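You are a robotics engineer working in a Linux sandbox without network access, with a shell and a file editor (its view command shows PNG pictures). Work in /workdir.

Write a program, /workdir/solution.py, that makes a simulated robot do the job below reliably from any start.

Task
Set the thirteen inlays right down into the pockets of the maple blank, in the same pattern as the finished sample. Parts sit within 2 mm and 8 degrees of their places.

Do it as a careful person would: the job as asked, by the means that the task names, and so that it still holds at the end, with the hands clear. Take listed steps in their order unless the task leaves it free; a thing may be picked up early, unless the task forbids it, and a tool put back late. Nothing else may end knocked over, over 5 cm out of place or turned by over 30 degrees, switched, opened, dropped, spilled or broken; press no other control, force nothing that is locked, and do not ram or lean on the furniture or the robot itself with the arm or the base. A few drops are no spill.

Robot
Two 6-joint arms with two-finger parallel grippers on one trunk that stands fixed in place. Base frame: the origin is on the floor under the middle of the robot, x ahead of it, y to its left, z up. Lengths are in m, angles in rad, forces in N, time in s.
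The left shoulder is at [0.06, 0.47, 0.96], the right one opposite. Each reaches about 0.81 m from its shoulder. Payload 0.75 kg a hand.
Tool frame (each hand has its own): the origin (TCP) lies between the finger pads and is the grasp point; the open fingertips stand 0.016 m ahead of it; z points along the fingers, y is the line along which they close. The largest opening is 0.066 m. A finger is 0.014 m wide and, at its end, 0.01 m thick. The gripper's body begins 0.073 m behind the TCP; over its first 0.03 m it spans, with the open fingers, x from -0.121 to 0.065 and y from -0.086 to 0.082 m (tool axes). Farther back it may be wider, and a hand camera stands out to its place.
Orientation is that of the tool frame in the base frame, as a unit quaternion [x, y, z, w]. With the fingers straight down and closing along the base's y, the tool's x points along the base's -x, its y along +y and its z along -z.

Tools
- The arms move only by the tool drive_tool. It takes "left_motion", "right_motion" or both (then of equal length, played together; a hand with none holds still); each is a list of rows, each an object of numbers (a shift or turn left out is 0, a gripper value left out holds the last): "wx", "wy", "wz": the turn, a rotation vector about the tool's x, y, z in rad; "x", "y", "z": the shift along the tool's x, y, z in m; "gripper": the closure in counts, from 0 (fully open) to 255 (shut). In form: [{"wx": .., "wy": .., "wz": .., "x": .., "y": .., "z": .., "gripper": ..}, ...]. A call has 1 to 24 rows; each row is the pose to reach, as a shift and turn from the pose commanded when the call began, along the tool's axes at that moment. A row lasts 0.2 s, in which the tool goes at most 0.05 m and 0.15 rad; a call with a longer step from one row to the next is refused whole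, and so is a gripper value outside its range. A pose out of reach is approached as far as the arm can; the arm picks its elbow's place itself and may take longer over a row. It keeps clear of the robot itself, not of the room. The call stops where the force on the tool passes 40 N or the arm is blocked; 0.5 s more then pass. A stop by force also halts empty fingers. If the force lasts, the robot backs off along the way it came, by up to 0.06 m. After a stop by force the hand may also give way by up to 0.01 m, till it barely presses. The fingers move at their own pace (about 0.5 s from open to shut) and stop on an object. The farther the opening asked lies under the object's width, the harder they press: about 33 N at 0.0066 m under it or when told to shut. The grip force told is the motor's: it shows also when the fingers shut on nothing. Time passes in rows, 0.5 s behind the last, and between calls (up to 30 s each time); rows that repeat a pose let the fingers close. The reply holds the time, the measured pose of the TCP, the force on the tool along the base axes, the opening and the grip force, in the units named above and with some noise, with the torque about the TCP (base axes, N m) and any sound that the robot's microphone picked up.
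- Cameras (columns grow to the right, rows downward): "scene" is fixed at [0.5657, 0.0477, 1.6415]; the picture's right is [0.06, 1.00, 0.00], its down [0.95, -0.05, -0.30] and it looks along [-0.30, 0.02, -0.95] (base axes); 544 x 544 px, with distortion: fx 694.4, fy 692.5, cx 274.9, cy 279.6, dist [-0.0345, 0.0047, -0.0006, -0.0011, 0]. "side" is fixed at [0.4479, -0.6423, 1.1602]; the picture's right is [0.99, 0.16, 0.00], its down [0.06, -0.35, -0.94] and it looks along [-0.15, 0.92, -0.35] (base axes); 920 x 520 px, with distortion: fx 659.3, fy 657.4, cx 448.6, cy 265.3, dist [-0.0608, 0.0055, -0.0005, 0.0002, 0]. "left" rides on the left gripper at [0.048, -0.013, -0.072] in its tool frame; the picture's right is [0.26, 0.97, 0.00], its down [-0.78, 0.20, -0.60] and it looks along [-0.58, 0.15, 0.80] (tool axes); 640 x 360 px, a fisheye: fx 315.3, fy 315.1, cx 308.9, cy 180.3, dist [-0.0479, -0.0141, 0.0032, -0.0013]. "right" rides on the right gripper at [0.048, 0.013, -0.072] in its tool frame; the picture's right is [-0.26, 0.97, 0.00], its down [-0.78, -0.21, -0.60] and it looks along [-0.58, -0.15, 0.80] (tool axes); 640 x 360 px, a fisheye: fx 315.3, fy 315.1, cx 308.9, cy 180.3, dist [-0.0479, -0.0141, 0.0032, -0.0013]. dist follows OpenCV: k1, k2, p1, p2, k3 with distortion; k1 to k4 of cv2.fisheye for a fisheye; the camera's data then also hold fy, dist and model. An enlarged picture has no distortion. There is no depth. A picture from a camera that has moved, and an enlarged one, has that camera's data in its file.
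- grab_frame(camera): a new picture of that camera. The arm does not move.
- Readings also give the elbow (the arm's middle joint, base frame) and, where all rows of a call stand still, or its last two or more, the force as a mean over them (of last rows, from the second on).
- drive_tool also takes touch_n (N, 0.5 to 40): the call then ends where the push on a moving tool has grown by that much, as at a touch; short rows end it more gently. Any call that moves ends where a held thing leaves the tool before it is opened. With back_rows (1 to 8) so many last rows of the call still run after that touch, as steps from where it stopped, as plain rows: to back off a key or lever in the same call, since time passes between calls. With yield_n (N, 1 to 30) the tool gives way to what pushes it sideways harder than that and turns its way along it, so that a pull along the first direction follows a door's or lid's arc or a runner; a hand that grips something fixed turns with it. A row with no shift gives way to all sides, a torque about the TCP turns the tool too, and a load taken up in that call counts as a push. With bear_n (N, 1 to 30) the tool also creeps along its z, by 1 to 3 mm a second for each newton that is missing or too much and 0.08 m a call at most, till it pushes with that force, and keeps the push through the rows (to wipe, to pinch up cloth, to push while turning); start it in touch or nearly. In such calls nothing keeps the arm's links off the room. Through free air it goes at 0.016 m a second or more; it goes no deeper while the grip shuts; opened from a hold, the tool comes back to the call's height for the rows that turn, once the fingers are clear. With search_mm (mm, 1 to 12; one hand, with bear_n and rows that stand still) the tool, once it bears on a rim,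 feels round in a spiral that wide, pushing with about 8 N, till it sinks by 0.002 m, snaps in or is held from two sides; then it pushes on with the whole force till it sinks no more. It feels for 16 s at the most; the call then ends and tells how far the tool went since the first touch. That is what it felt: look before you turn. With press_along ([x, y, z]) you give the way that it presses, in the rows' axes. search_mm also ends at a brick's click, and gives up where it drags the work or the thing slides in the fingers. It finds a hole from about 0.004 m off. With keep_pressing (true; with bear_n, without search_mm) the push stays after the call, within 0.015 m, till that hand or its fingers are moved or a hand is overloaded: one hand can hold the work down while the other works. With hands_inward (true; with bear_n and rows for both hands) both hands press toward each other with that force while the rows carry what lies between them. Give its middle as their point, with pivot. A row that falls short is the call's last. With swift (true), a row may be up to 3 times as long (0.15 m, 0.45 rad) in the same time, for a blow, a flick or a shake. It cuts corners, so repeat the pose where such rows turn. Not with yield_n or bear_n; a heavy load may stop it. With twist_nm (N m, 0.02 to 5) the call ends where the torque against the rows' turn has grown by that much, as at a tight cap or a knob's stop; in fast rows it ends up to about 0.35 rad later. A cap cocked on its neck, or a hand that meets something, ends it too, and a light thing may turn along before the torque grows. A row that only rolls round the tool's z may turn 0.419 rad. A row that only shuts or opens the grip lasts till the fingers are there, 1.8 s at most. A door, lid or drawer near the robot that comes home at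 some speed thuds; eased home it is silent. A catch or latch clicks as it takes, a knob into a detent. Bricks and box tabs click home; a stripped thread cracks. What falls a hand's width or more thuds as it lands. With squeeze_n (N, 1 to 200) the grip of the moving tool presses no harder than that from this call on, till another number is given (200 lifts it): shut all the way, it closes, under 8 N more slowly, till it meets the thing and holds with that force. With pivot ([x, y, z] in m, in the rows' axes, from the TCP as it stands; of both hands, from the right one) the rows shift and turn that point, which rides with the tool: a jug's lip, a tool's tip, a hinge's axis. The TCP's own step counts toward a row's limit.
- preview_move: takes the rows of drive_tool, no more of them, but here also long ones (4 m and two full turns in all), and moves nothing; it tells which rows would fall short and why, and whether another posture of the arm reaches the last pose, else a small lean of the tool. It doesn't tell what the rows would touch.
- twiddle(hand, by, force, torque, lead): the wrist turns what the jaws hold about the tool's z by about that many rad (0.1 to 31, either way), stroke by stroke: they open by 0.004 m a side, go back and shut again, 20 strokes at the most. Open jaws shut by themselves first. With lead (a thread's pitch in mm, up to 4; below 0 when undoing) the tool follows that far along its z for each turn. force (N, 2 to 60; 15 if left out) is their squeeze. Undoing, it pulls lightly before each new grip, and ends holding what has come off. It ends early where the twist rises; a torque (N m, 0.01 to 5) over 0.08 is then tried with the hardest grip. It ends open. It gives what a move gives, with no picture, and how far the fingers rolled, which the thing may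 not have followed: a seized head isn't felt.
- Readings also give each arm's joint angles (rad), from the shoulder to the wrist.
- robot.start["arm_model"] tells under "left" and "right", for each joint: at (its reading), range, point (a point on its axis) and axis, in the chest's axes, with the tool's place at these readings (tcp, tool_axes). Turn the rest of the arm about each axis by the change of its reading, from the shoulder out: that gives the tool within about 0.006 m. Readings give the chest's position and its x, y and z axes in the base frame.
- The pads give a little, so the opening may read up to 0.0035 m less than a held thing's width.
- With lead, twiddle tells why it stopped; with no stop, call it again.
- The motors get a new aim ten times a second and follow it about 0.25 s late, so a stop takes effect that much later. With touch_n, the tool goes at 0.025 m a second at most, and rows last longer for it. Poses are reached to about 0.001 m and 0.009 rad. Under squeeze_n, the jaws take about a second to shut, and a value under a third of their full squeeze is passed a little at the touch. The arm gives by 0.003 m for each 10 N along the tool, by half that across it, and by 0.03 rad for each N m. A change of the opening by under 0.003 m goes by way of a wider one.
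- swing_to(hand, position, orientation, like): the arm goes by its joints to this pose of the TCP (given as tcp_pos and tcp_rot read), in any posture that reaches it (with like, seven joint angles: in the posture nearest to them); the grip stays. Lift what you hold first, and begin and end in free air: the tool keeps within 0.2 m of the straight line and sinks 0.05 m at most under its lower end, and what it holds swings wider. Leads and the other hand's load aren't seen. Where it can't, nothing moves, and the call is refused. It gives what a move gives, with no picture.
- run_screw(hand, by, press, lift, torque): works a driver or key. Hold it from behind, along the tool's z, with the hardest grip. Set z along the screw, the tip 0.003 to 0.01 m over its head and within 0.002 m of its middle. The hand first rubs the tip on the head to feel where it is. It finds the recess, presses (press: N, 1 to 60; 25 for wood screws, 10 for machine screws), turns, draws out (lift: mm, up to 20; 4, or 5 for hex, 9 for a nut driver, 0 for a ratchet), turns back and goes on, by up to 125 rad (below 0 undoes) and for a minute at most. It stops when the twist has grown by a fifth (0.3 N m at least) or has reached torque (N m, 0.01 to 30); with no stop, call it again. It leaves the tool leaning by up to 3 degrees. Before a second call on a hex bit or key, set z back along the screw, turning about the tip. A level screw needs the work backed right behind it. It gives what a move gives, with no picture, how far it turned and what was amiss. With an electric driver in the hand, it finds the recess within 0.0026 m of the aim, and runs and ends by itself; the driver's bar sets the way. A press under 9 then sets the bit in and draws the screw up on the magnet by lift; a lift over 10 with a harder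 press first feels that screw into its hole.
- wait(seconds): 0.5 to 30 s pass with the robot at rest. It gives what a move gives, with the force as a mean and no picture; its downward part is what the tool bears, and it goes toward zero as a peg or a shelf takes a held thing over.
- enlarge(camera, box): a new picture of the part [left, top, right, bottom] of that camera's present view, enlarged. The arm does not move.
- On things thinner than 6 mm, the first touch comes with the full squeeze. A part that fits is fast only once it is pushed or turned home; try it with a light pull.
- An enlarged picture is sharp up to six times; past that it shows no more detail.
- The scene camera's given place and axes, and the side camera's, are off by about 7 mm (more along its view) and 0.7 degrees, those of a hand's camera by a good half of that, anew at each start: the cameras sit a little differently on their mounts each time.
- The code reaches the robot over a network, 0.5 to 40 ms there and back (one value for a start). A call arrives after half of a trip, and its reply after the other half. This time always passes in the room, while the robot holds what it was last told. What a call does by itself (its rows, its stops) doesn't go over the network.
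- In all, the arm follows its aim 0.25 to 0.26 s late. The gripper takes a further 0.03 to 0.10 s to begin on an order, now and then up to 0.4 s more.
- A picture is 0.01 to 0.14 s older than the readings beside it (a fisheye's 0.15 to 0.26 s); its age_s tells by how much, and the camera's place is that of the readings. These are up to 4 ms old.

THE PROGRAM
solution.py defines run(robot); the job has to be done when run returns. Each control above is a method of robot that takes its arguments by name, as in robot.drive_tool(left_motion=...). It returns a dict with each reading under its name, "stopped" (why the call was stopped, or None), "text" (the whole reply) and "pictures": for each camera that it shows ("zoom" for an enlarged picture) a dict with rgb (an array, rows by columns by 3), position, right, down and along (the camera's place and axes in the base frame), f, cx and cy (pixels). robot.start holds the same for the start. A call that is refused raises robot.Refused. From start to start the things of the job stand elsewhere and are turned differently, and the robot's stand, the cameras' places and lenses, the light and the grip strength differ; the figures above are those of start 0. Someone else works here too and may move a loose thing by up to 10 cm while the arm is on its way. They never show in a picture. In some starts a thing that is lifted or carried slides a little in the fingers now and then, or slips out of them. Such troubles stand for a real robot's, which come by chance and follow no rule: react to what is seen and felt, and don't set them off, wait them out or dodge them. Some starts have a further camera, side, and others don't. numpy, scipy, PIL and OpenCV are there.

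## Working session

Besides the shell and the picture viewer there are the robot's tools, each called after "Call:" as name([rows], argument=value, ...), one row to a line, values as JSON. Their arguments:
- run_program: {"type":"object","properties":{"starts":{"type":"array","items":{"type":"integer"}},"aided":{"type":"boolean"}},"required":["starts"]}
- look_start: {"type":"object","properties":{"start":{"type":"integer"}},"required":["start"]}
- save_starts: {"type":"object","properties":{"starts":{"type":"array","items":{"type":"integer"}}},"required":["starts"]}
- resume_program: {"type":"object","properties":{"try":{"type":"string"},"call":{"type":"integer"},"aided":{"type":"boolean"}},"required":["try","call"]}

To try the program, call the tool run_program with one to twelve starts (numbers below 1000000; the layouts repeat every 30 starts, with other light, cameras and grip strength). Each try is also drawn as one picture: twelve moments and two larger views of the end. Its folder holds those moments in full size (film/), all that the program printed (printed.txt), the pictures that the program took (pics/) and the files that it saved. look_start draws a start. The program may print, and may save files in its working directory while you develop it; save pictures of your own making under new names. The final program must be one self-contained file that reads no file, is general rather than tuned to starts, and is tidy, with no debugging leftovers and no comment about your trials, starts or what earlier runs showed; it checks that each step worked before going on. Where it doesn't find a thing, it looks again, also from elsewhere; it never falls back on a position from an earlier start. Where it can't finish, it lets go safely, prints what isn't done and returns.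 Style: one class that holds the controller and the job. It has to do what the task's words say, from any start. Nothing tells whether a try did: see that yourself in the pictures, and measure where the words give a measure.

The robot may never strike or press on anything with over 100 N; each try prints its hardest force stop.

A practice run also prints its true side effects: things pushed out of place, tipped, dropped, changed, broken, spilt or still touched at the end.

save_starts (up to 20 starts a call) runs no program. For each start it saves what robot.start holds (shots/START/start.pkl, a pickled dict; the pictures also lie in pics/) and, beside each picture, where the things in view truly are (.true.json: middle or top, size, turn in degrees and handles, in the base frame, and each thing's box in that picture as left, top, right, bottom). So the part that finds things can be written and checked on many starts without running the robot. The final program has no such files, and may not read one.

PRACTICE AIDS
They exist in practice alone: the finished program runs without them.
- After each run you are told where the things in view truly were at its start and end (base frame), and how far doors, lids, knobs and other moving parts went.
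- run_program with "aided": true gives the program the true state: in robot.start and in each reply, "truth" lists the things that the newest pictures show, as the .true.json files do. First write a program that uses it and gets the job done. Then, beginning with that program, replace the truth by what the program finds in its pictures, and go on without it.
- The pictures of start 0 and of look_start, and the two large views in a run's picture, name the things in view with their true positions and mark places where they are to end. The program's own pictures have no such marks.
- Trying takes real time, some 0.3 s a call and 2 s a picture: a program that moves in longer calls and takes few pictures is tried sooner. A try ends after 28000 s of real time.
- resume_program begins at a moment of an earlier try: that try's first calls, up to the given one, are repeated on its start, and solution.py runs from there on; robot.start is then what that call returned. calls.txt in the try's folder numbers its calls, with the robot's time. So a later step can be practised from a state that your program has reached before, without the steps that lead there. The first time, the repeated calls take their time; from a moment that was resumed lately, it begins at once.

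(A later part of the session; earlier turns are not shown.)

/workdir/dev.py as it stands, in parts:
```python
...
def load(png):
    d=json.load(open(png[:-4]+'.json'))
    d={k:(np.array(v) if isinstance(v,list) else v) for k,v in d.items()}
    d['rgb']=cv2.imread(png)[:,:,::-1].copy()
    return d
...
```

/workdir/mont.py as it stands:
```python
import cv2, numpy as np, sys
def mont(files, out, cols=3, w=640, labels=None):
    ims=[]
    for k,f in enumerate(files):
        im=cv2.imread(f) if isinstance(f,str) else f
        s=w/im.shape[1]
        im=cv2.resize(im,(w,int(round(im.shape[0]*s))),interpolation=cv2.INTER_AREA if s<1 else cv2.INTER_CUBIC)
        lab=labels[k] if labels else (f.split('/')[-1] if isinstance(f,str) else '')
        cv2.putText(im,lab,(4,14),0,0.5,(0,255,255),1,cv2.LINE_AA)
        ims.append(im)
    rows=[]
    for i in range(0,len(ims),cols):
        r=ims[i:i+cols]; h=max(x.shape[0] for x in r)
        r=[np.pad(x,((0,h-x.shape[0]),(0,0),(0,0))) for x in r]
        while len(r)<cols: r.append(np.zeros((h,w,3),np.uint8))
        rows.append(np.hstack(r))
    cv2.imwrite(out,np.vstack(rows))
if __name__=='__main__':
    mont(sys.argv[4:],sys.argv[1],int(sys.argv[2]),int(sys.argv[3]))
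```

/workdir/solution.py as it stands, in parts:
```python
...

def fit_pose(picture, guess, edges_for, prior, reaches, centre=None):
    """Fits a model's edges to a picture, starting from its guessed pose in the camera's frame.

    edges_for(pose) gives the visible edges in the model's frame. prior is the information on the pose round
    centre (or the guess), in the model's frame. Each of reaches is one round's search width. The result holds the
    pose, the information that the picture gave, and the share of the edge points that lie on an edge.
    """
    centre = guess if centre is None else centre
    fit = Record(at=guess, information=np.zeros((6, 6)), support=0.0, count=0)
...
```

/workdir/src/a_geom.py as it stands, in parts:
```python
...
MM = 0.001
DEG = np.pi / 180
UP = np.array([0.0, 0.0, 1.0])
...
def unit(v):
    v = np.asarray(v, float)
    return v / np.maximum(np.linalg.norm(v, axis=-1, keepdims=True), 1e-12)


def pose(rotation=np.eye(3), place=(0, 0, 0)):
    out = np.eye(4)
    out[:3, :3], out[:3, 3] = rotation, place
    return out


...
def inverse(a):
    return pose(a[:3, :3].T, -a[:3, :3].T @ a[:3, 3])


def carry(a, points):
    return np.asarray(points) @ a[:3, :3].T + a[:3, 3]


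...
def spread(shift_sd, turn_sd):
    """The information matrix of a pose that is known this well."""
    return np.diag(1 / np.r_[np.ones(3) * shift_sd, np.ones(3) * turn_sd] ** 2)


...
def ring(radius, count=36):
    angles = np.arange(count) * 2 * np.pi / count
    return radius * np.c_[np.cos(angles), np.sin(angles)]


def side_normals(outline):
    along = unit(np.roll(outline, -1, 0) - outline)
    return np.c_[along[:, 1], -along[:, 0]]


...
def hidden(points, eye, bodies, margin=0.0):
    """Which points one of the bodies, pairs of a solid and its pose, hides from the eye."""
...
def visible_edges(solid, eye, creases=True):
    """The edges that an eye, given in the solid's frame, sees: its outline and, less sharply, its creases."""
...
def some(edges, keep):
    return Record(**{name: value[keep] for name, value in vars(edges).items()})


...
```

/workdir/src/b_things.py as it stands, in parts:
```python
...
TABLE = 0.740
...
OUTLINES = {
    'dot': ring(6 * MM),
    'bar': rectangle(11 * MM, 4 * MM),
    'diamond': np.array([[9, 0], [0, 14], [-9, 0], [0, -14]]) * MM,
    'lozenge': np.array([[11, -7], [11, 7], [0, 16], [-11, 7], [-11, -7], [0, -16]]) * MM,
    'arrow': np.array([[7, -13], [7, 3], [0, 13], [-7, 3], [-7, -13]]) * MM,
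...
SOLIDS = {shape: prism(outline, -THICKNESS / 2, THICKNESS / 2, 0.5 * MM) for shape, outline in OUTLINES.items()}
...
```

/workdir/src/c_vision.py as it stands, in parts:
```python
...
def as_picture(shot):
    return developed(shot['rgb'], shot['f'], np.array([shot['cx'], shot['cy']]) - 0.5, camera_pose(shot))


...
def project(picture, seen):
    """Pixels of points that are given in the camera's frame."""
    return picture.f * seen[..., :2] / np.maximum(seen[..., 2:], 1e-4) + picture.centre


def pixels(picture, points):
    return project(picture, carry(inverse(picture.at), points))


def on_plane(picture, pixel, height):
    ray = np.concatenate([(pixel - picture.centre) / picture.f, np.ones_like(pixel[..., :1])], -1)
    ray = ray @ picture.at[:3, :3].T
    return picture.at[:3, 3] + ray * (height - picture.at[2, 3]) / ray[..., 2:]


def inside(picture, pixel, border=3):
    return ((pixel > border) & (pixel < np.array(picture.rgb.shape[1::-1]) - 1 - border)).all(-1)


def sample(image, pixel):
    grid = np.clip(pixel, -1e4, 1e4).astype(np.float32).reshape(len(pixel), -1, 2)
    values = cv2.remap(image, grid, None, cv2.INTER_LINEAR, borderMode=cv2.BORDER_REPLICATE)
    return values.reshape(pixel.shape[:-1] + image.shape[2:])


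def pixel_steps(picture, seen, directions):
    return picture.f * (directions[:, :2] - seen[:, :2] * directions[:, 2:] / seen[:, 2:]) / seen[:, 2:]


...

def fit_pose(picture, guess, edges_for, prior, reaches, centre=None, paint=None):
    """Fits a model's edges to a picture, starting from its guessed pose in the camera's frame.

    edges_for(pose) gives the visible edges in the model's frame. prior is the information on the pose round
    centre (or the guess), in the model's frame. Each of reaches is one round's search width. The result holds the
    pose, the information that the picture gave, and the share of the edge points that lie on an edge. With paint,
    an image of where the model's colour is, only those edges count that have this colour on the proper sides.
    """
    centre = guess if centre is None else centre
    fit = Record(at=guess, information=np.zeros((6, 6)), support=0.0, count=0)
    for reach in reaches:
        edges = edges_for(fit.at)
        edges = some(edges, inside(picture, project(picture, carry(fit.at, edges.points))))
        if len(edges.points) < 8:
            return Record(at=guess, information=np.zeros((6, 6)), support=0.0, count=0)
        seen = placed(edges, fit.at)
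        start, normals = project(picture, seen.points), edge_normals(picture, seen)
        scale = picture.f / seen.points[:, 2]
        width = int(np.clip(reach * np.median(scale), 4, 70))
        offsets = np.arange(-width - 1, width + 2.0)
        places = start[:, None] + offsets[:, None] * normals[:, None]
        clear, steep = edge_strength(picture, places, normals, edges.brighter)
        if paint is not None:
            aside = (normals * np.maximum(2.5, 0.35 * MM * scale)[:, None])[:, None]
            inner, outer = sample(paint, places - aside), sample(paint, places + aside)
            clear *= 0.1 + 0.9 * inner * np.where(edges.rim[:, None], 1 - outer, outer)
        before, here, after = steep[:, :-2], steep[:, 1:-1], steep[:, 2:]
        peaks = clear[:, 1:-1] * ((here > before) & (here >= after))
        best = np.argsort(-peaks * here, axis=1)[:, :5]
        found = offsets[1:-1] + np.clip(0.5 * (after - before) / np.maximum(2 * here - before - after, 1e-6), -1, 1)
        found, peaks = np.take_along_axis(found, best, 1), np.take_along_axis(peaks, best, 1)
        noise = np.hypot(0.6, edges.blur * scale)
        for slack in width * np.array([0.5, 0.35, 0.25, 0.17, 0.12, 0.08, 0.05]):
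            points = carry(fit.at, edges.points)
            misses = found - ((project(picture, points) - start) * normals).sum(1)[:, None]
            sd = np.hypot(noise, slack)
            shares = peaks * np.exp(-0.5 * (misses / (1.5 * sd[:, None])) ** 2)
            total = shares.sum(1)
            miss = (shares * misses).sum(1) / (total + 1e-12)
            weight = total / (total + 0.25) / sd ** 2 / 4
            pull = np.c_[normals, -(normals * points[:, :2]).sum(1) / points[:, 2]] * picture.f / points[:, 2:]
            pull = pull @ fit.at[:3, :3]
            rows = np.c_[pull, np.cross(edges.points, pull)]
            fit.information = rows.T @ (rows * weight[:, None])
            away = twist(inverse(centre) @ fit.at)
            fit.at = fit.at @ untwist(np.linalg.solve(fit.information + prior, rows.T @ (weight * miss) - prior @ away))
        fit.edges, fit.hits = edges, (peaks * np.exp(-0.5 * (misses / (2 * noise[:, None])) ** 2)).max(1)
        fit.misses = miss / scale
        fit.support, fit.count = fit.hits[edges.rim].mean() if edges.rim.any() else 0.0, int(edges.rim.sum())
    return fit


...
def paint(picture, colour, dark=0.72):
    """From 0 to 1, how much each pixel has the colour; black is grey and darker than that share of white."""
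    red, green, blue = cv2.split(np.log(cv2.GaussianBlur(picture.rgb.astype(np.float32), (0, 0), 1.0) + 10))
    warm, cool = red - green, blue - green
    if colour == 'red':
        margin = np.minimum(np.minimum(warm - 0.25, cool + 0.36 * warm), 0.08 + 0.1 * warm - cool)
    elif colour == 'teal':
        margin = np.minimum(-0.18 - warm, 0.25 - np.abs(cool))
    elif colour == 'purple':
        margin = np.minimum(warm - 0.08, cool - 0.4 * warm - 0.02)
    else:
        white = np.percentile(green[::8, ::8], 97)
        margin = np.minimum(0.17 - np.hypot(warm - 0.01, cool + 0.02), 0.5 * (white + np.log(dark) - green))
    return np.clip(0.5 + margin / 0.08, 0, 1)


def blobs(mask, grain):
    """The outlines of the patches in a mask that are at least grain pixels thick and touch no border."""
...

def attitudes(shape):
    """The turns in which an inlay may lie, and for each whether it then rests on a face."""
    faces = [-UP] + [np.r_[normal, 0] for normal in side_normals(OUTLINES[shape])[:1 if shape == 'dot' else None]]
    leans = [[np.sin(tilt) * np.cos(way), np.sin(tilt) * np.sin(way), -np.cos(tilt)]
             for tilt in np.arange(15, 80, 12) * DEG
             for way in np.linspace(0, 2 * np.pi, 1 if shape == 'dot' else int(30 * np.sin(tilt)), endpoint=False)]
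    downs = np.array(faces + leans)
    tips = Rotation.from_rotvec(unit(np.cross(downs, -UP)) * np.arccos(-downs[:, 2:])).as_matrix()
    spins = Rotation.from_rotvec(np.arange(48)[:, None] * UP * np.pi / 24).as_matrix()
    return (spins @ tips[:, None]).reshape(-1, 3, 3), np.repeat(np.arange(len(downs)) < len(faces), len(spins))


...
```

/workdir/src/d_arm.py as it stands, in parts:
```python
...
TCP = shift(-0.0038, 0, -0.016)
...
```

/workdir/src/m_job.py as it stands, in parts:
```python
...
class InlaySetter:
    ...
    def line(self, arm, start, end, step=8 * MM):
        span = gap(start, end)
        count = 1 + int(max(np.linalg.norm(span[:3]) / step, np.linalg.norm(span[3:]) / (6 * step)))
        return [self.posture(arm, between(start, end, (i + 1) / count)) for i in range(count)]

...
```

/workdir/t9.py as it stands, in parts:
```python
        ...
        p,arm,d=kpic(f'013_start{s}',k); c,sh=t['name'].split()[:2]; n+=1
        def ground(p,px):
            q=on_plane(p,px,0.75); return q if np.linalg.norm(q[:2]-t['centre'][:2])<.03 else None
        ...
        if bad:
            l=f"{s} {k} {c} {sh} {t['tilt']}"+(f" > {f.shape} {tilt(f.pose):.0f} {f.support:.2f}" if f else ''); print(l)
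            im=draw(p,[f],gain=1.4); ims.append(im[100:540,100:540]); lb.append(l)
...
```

View /tmp/m.png

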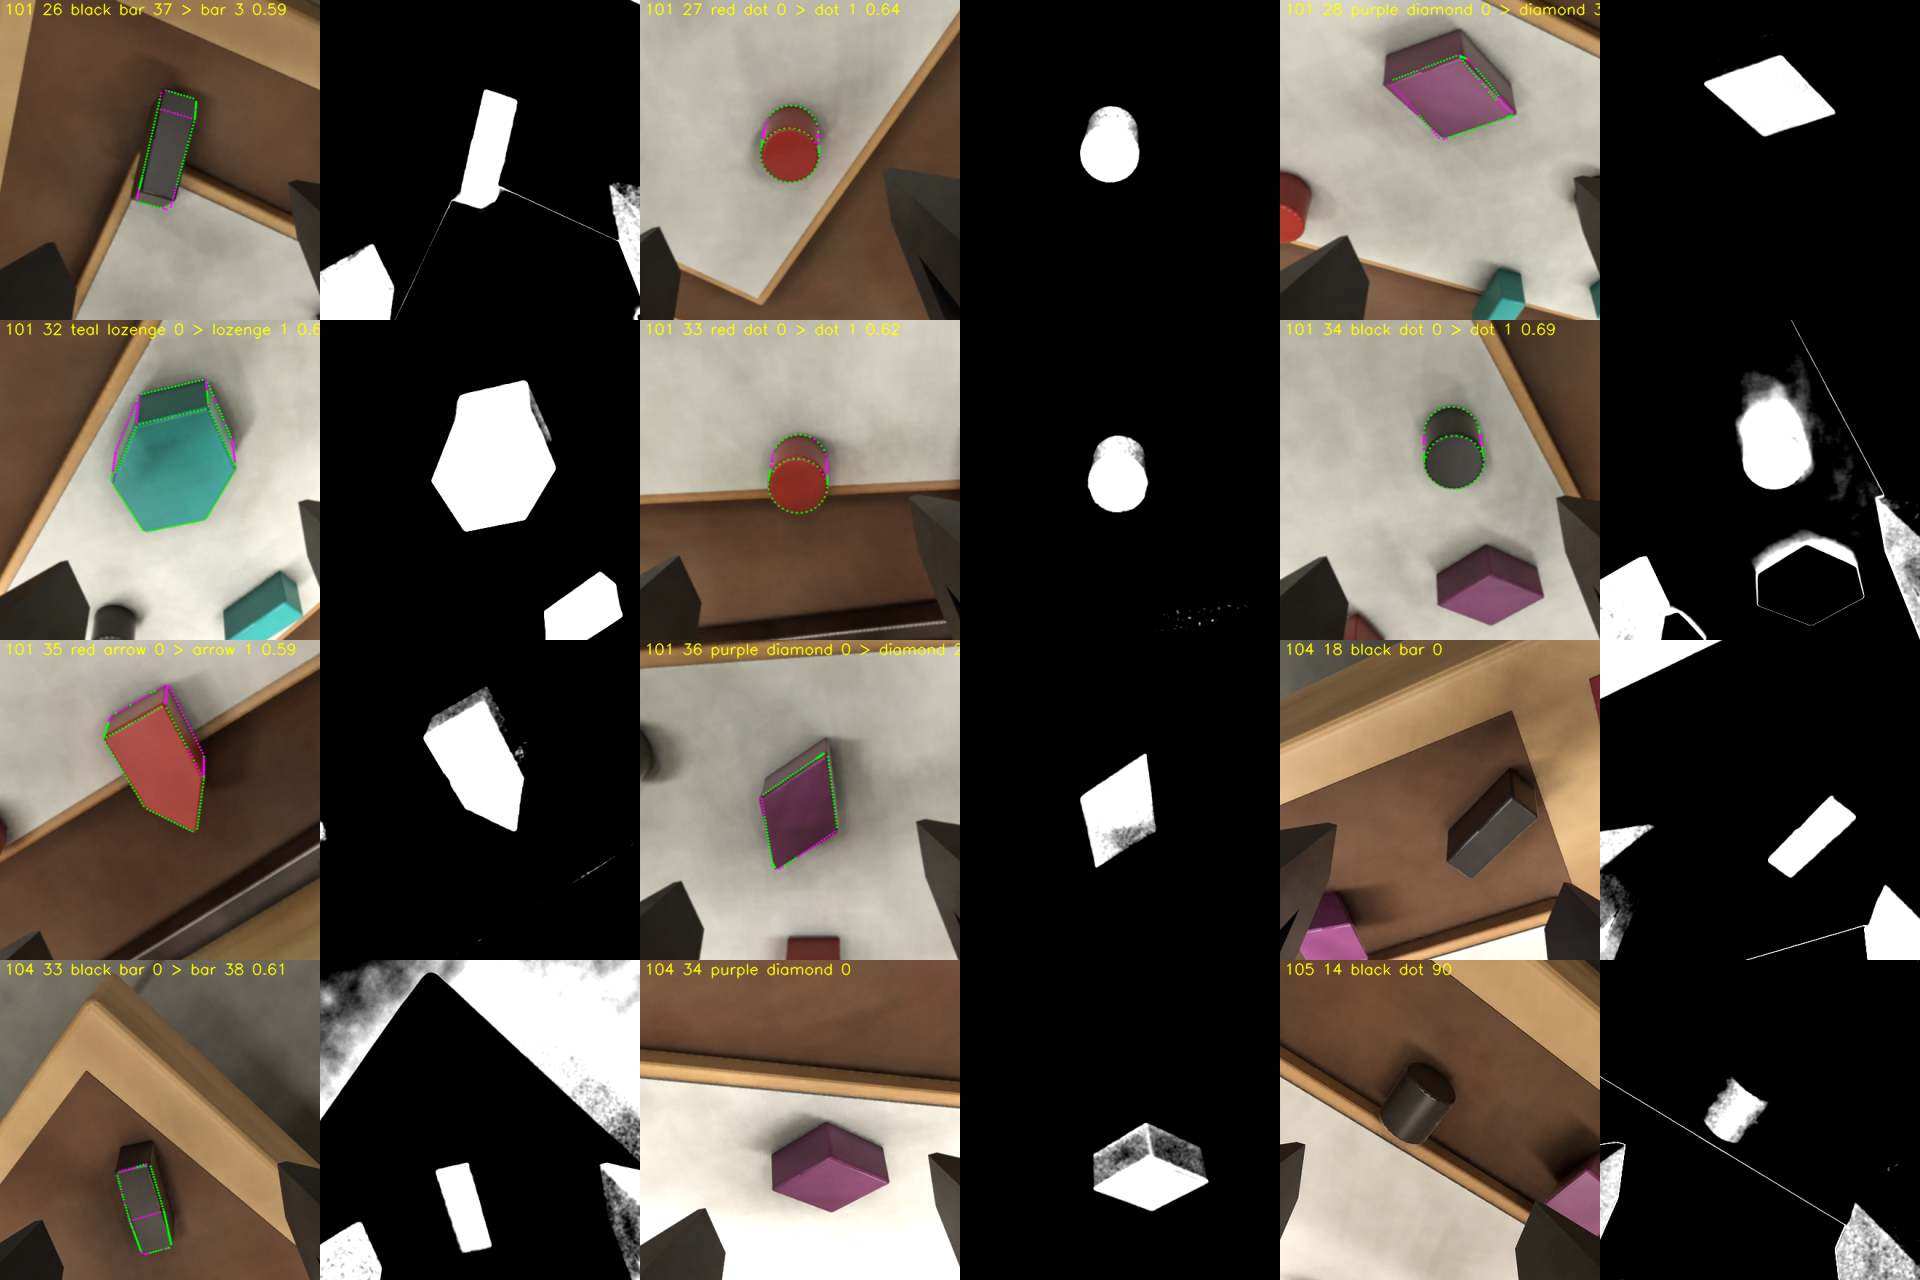

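```bash
cd /workdir; python3 - <<'E'
s=open('src/c_vision.py').read()
s=s.replace("def fit_pose(picture, guess, edges_for, prior, reaches, centre=None, paint=None):","def fit_pose(picture, guess, edges_for, prior, reaches, centre=None):")
s=s.replace(""" With paint,
    an image of where the model's colour is, only those edges count that have this colour on the proper sides.
""","\n")
a=s.index("        if paint is not None:"); b=s.index("        before, here, after = steep")
s=s[:a]+s[b:]
s=s.replace("""        noise = np.hypot(0.6, edges.blur * scale)
""","""        noise = np.hypot(0.6, edges.blur * scale)
        lengths = np.linalg.norm(np.cross(seen.tangents, unit(seen.points)), axis=1)
""")
s=s.replace("weight = total / (total + 0.25) / sd ** 2 / 4","weight = lengths * total / (total + 0.25) / sd ** 2 / 4")
s=s.replace("""        fit.support, fit.count = fit.hits[edges.rim].mean() if edges.rim.any() else 0.0, int(edges.rim.sum())
""","""        fit.count = lengths[edges.rim].sum()
        fit.support = (fit.hits * lengths)[edges.rim].sum() / max(fit.count, 1)
        fit.evidence = ((fit.hits - np.where(edges.rim, 0.45, 0.3)) * lengths).sum()
""")
s=s.replace("support=0.0, count=0)","support=0.0, count=0, evidence=0.0)")
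s=s[:s.index("def attitudes(shape):")]+'''def upper_corners(solid, turns):
    """Which corners belong to a face that looks upward; only those faces show their own colour."""
    on_face = solid.corners @ solid.normals.T > solid.levels - solid.radius - 1e-6
    return (turns[..., 2, :] @ solid.normals.T > 0.55) @ on_face.T


def attitudes(shape):
    """The turns in which an inlay may lie: on one of its faces, or leaning on something."""
    solid, is_round = SOLIDS[shape], shape == 'dot'
    faces = [-UP] + [np.r_[normal, 0] for normal in side_normals(OUTLINES[shape])[:1 if is_round else None]]
    leans = [[np.sin(tilt) * np.cos(way), np.sin(tilt) * np.sin(way), -np.cos(tilt)]
             for tilt in np.arange(15, 80, 12) * DEG
             for way in np.linspace(0, 2 * np.pi, 1 if is_round else int(24 * np.sin(tilt)), endpoint=False)]
    downs = np.array(faces + leans)
    tips = Rotation.from_rotvec(unit(np.cross(downs, -UP)) * np.arccos(-downs[:, 2:])).as_matrix()
    spins = Rotation.from_rotvec(np.arange(36)[:, None] * UP * np.pi / 18).as_matrix()
    turns = (spins @ tips[:, None]).reshape(-1, 3, 3)
    return Record(turns=turns, resting=np.repeat(np.arange(len(downs)) < len(faces), len(spins)),
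                  corners=np.einsum('kij,cj->cki', turns, solid.corners), upper=upper_corners(solid, turns).T)


ATTITUDES = {shape: attitudes(shape) for shape in OUTLINES}
AROUND = unit([way for way in itertools.product((-1, 0, 1), repeat=3) if any(way)])


def guesses_for(picture, outline, place, shape):
    """Poses near place in which the inlay, or its upper faces, would have about this outline in the picture."""
    seen, ways, lying = carry(inverse(picture.at), place), ring(1, 20), ATTITUDES[shape]
    directions = ways @ pixel_steps(picture, np.tile(seen, (3, 1)), picture.at[:3, :3]).T
    lengths = np.linalg.norm(directions, axis=1)
    reaches = (((outline - project(picture, seen)) @ ways.T).max(0) + 0.5) / lengths - 0.4 * MM
    directions /= lengths[:, None]
    extents, guesses = lying.corners @ directions.T, []
    for extent in (extents.max(0), np.where(lying.upper[..., None], extents, -1).max(0)):
        shifts = (reaches - extent) @ np.linalg.pinv(directions, 1e-3).T
        misses = reaches - extent - shifts @ directions.T
        costs = np.sqrt(misses.var(1) + 0.4 * misses.mean(1) ** 2)
        for resting in (True, False):
            among, kept = np.flatnonzero(lying.resting == resting), []
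            for k in among[np.argsort(costs[among])[:60]]:
                form = (lying.corners[:, k] @ AROUND.T).max(0)
                if len(kept) < 3 and all(np.abs(form - other).max() > 2 * MM for other in kept):
                    kept.append(form)
                    guesses.append(Record(shape=shape, at=pose(lying.turns[k], place + shifts[k]), resting=resting,
                                          cost=costs[k] + 0.15 * MM * (not resting)))
    return guesses


def in_frame(information, rotation):
    """Information on a pose along the base axes, turned into the axes of that pose."""
    both = np.kron(np.eye(2), rotation)
    return both.T @ information @ both


def fit_inlay(picture, shape, guess, prior, tint, bodies=(), centre=None):
    """Fits an inlay whose pose is about known; bodies may hide parts of it. All poses are in the base frame."""
    solid, camera = SOLIDS[shape], picture.at

    def edges_for(at):
        edges = visible_edges(solid, inverse(at)[:3, 3])
        return some(edges, ~hidden(carry(camera @ at, edges.points), camera[:3, 3], bodies))

    fit = fit_pose(picture, inverse(camera) @ guess, edges_for, prior, [2 * MM, 1 * MM, 0.5 * MM],
                   None if centre is None else inverse(camera) @ centre)
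    fit.pose, fit.coloured, fit.merit = camera @ fit.at, 0.0, -np.inf
    if fit.count:
        upper = carry(fit.pose, solid.corners[upper_corners(solid, fit.pose[:3, :3])]).reshape(-1, 3)
        upper = np.vstack([upper.mean(0) + share * (upper - upper.mean(0)) for share in (0.25, 0.5, 0.75)])
        upper = upper[~hidden(upper, camera[:3, 3], bodies)]
        beside = carry(fit.pose, (fit.edges.points + 1.2 * MM * fit.edges.outward)[fit.edges.rim])
        fit.coloured = sample(tint, pixels(picture, upper)).mean() if len(upper) else 0.5
        fit.merit = fit.evidence + fit.count * 0.5 * (fit.coloured - 1 - sample(tint, pixels(picture, beside)).mean())
    return fit


def find_inlays(picture, kinds, ground, bodies=()):
    """The inlays of these kinds, pairs of colour and shape, that a picture shows.

    ground(pixel) tells where the middle of an inlay seen at that pixel would be, or None for places to pass over.
    """
    middle = on_plane(picture, np.array(picture.rgb.shape[1::-1]) / 2, TABLE)
    scale, found = picture.f / carry(inverse(picture.at), middle)[2], []
    for colour in sorted({colour for colour, _ in kinds}):
        for dark in (0.33, 0.5, 0.72) if colour == 'black' else (0,):
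            tint = paint(picture, colour, dark)
            for outline in blobs(tint > 0.5, 3 * MM * scale):
                place = ground((outline.min(0) + outline.max(0)) / 2)
                if place is None:
                    continue
                size = np.sqrt(cv2.contourArea(outline)) * carry(inverse(picture.at), place)[2] / picture.f
                guesses = [guess for kind, shape in kinds if kind == colour and 6.5 * MM < size < 40 * MM
                           for guess in guesses_for(picture, outline, place, shape)]
                guesses.sort(key=lambda guess: guess.cost)
                for guess in guesses[:12]:
                    if guess.cost < min(2 * guesses[0].cost + 0.6 * MM, 2 * MM):
                        tilt = 1 * DEG if guess.resting else 10 * DEG
                        prior = spread([20 * MM, 20 * MM, 3 * MM], [tilt, tilt, 10 * DEG])
                        fit = fit_inlay(picture, guess.shape, guess.at, in_frame(prior, guess.at[:3, :3]), tint, bodies)
                        fit.merit += 0.06 * fit.count * guess.resting
                        if fit.support > 0.5 and fit.coloured > 0.5:
                            found.append(Record(**vars(fit), colour=colour, shape=guess.shape, resting=guess.resting))
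    best = []
    for inlay in sorted(found, key=lambda inlay: -inlay.merit):
        spot = pixels(picture, inlay.pose[:3, 3])
        if all(np.linalg.norm(spot - pixels(picture, other.pose[:3, 3])) > 10 * MM * scale for other in best):
            best.append(inlay)
    return best
'''
s=s.replace("margin = np.minimum(warm - 0.08, cool - 0.4 * warm - 0.02)","margin = np.minimum(warm - 0.08, cool - 0.25 * warm - 0.02)")
open('src/c_vision.py','w').write(s)
t=open('t9.py').read().replace("def ground(p,px)","def ground(px)").replace("""{f.support:.2f}" if""","""{f.support:.2f} {f.merit:.0f}" if""")
open('t9.py','w').write(t)
E
python3 t9.py
```

```text
104 33 black bar 0 > bar 1 0.59 41
105 36 black dot 0 > dot 0 0.66 19
117 33 red dot 0 > dot 0 0.64 17
98 11 red arrow 0
98 28 black bar 0
98 29 red dot 0 > dot 89 0.61 13
95 15 red arrow 28 > arrow 15 0.65 33
95 35 teal bar 0
104 8 0.505833054964359 [0.5931 0.7306 0.881  0.9526] [-4.5177 -2.733   0.517   3.2025  6.8417]/workdir/src/c_vision.py:294: RuntimeWarning: Mean of empty slice.
  upper = np.vstack([upper.mean(0) + share * (upper - upper.mean(0)) for share in (0.25, 0.5, 0.75)])
numpy/_core/_methods.py:136: RuntimeWarning: invalid value encountered in divide
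  ret = um.true_divide(
```

View /tmp/m.png

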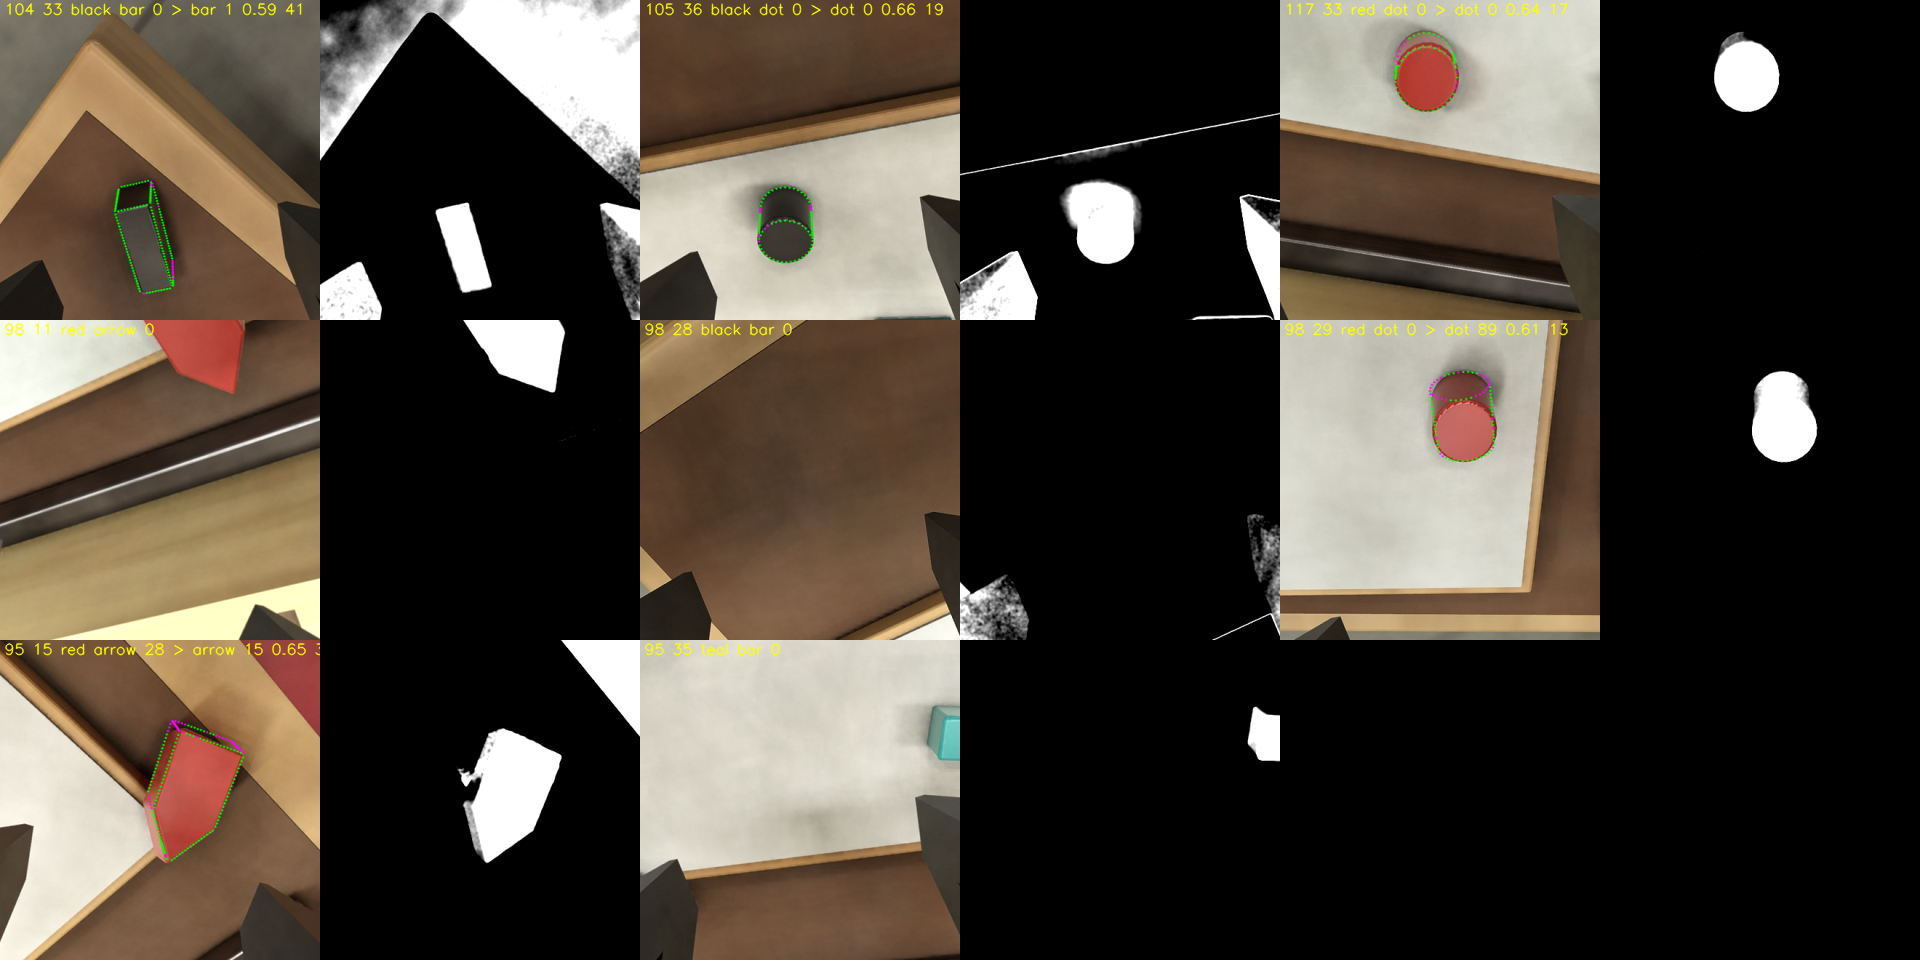

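```bash
cd /workdir; cat > t10.py <<'E'
from dev import *
import os
BOX=[((-28,38),(-88,84),(-135,-89)),((-125,-28),(-27,27),(-175,-100)),((28,62),(-32,32),(-125,-85)),((-35,35),(-35,35),(-230,-135))]
ims=[]
for i,cam,side in ((0,'scene','left'),(8,'scene','right'),(0,'side','right'),(2,'side','right'),(3,'side','right'),(9,'scene','right'),(4,'side','left'),(5,'side','right'),(6,'side','right'),(7,'side','right'),(10,'side','left'),(12,'side','right')):
    f=f'shots/{i}/pics/000_{cam}.png'
    if not os.path.exists(f): continue
    st=pickle.load(open(f'shots/{i}/start.pkl','rb')); s=load(f); p=as_picture(s)
    for side in (side,):
        H=pose(Rotation.from_quat(st[side+'_tcp_rot']).as_matrix(),st[side+'_tcp_pos'])@inverse(TCP)
        c=pixels(p,carry(H,[-.02,0,-.09])); r=p.f*.15/carry(inverse(p.at),H[:3,3])[2]
        if not inside(p,c,-20): continue
        k=240/r; M=np.array([[k,0,240-k*c[0]],[0,k,240-k*c[1]]]); im=cv2.warpAffine((255*(p.rgb[:,:,::-1]/255.)**.6).astype(np.uint8),M,(480,480),flags=cv2.INTER_CUBIC)
        for b,col in zip(BOX,[(0,255,0),(0,0,255),(255,0,0),(0,255,255)]):
            P=np.array(list(itertools.product(*b)))*MM; Q=(pixels(p,carry(H,P))-c)*k+240
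            for a in range(8):
                for d in (1,2,4):
                    if not a&d: cv2.line(im,tuple(Q[a].astype(int)),tuple(Q[a+d].astype(int)),col,1)
        cv2.circle(im,tuple(((pixels(p,H[:3,3])-c)*k+240).astype(int)),3,(255,0,255),-1)
        ims.append(im)
mont(ims[:8],'/tmp/m.png',4,480)
E
python3 t10.py
```

```text
(no output)
```

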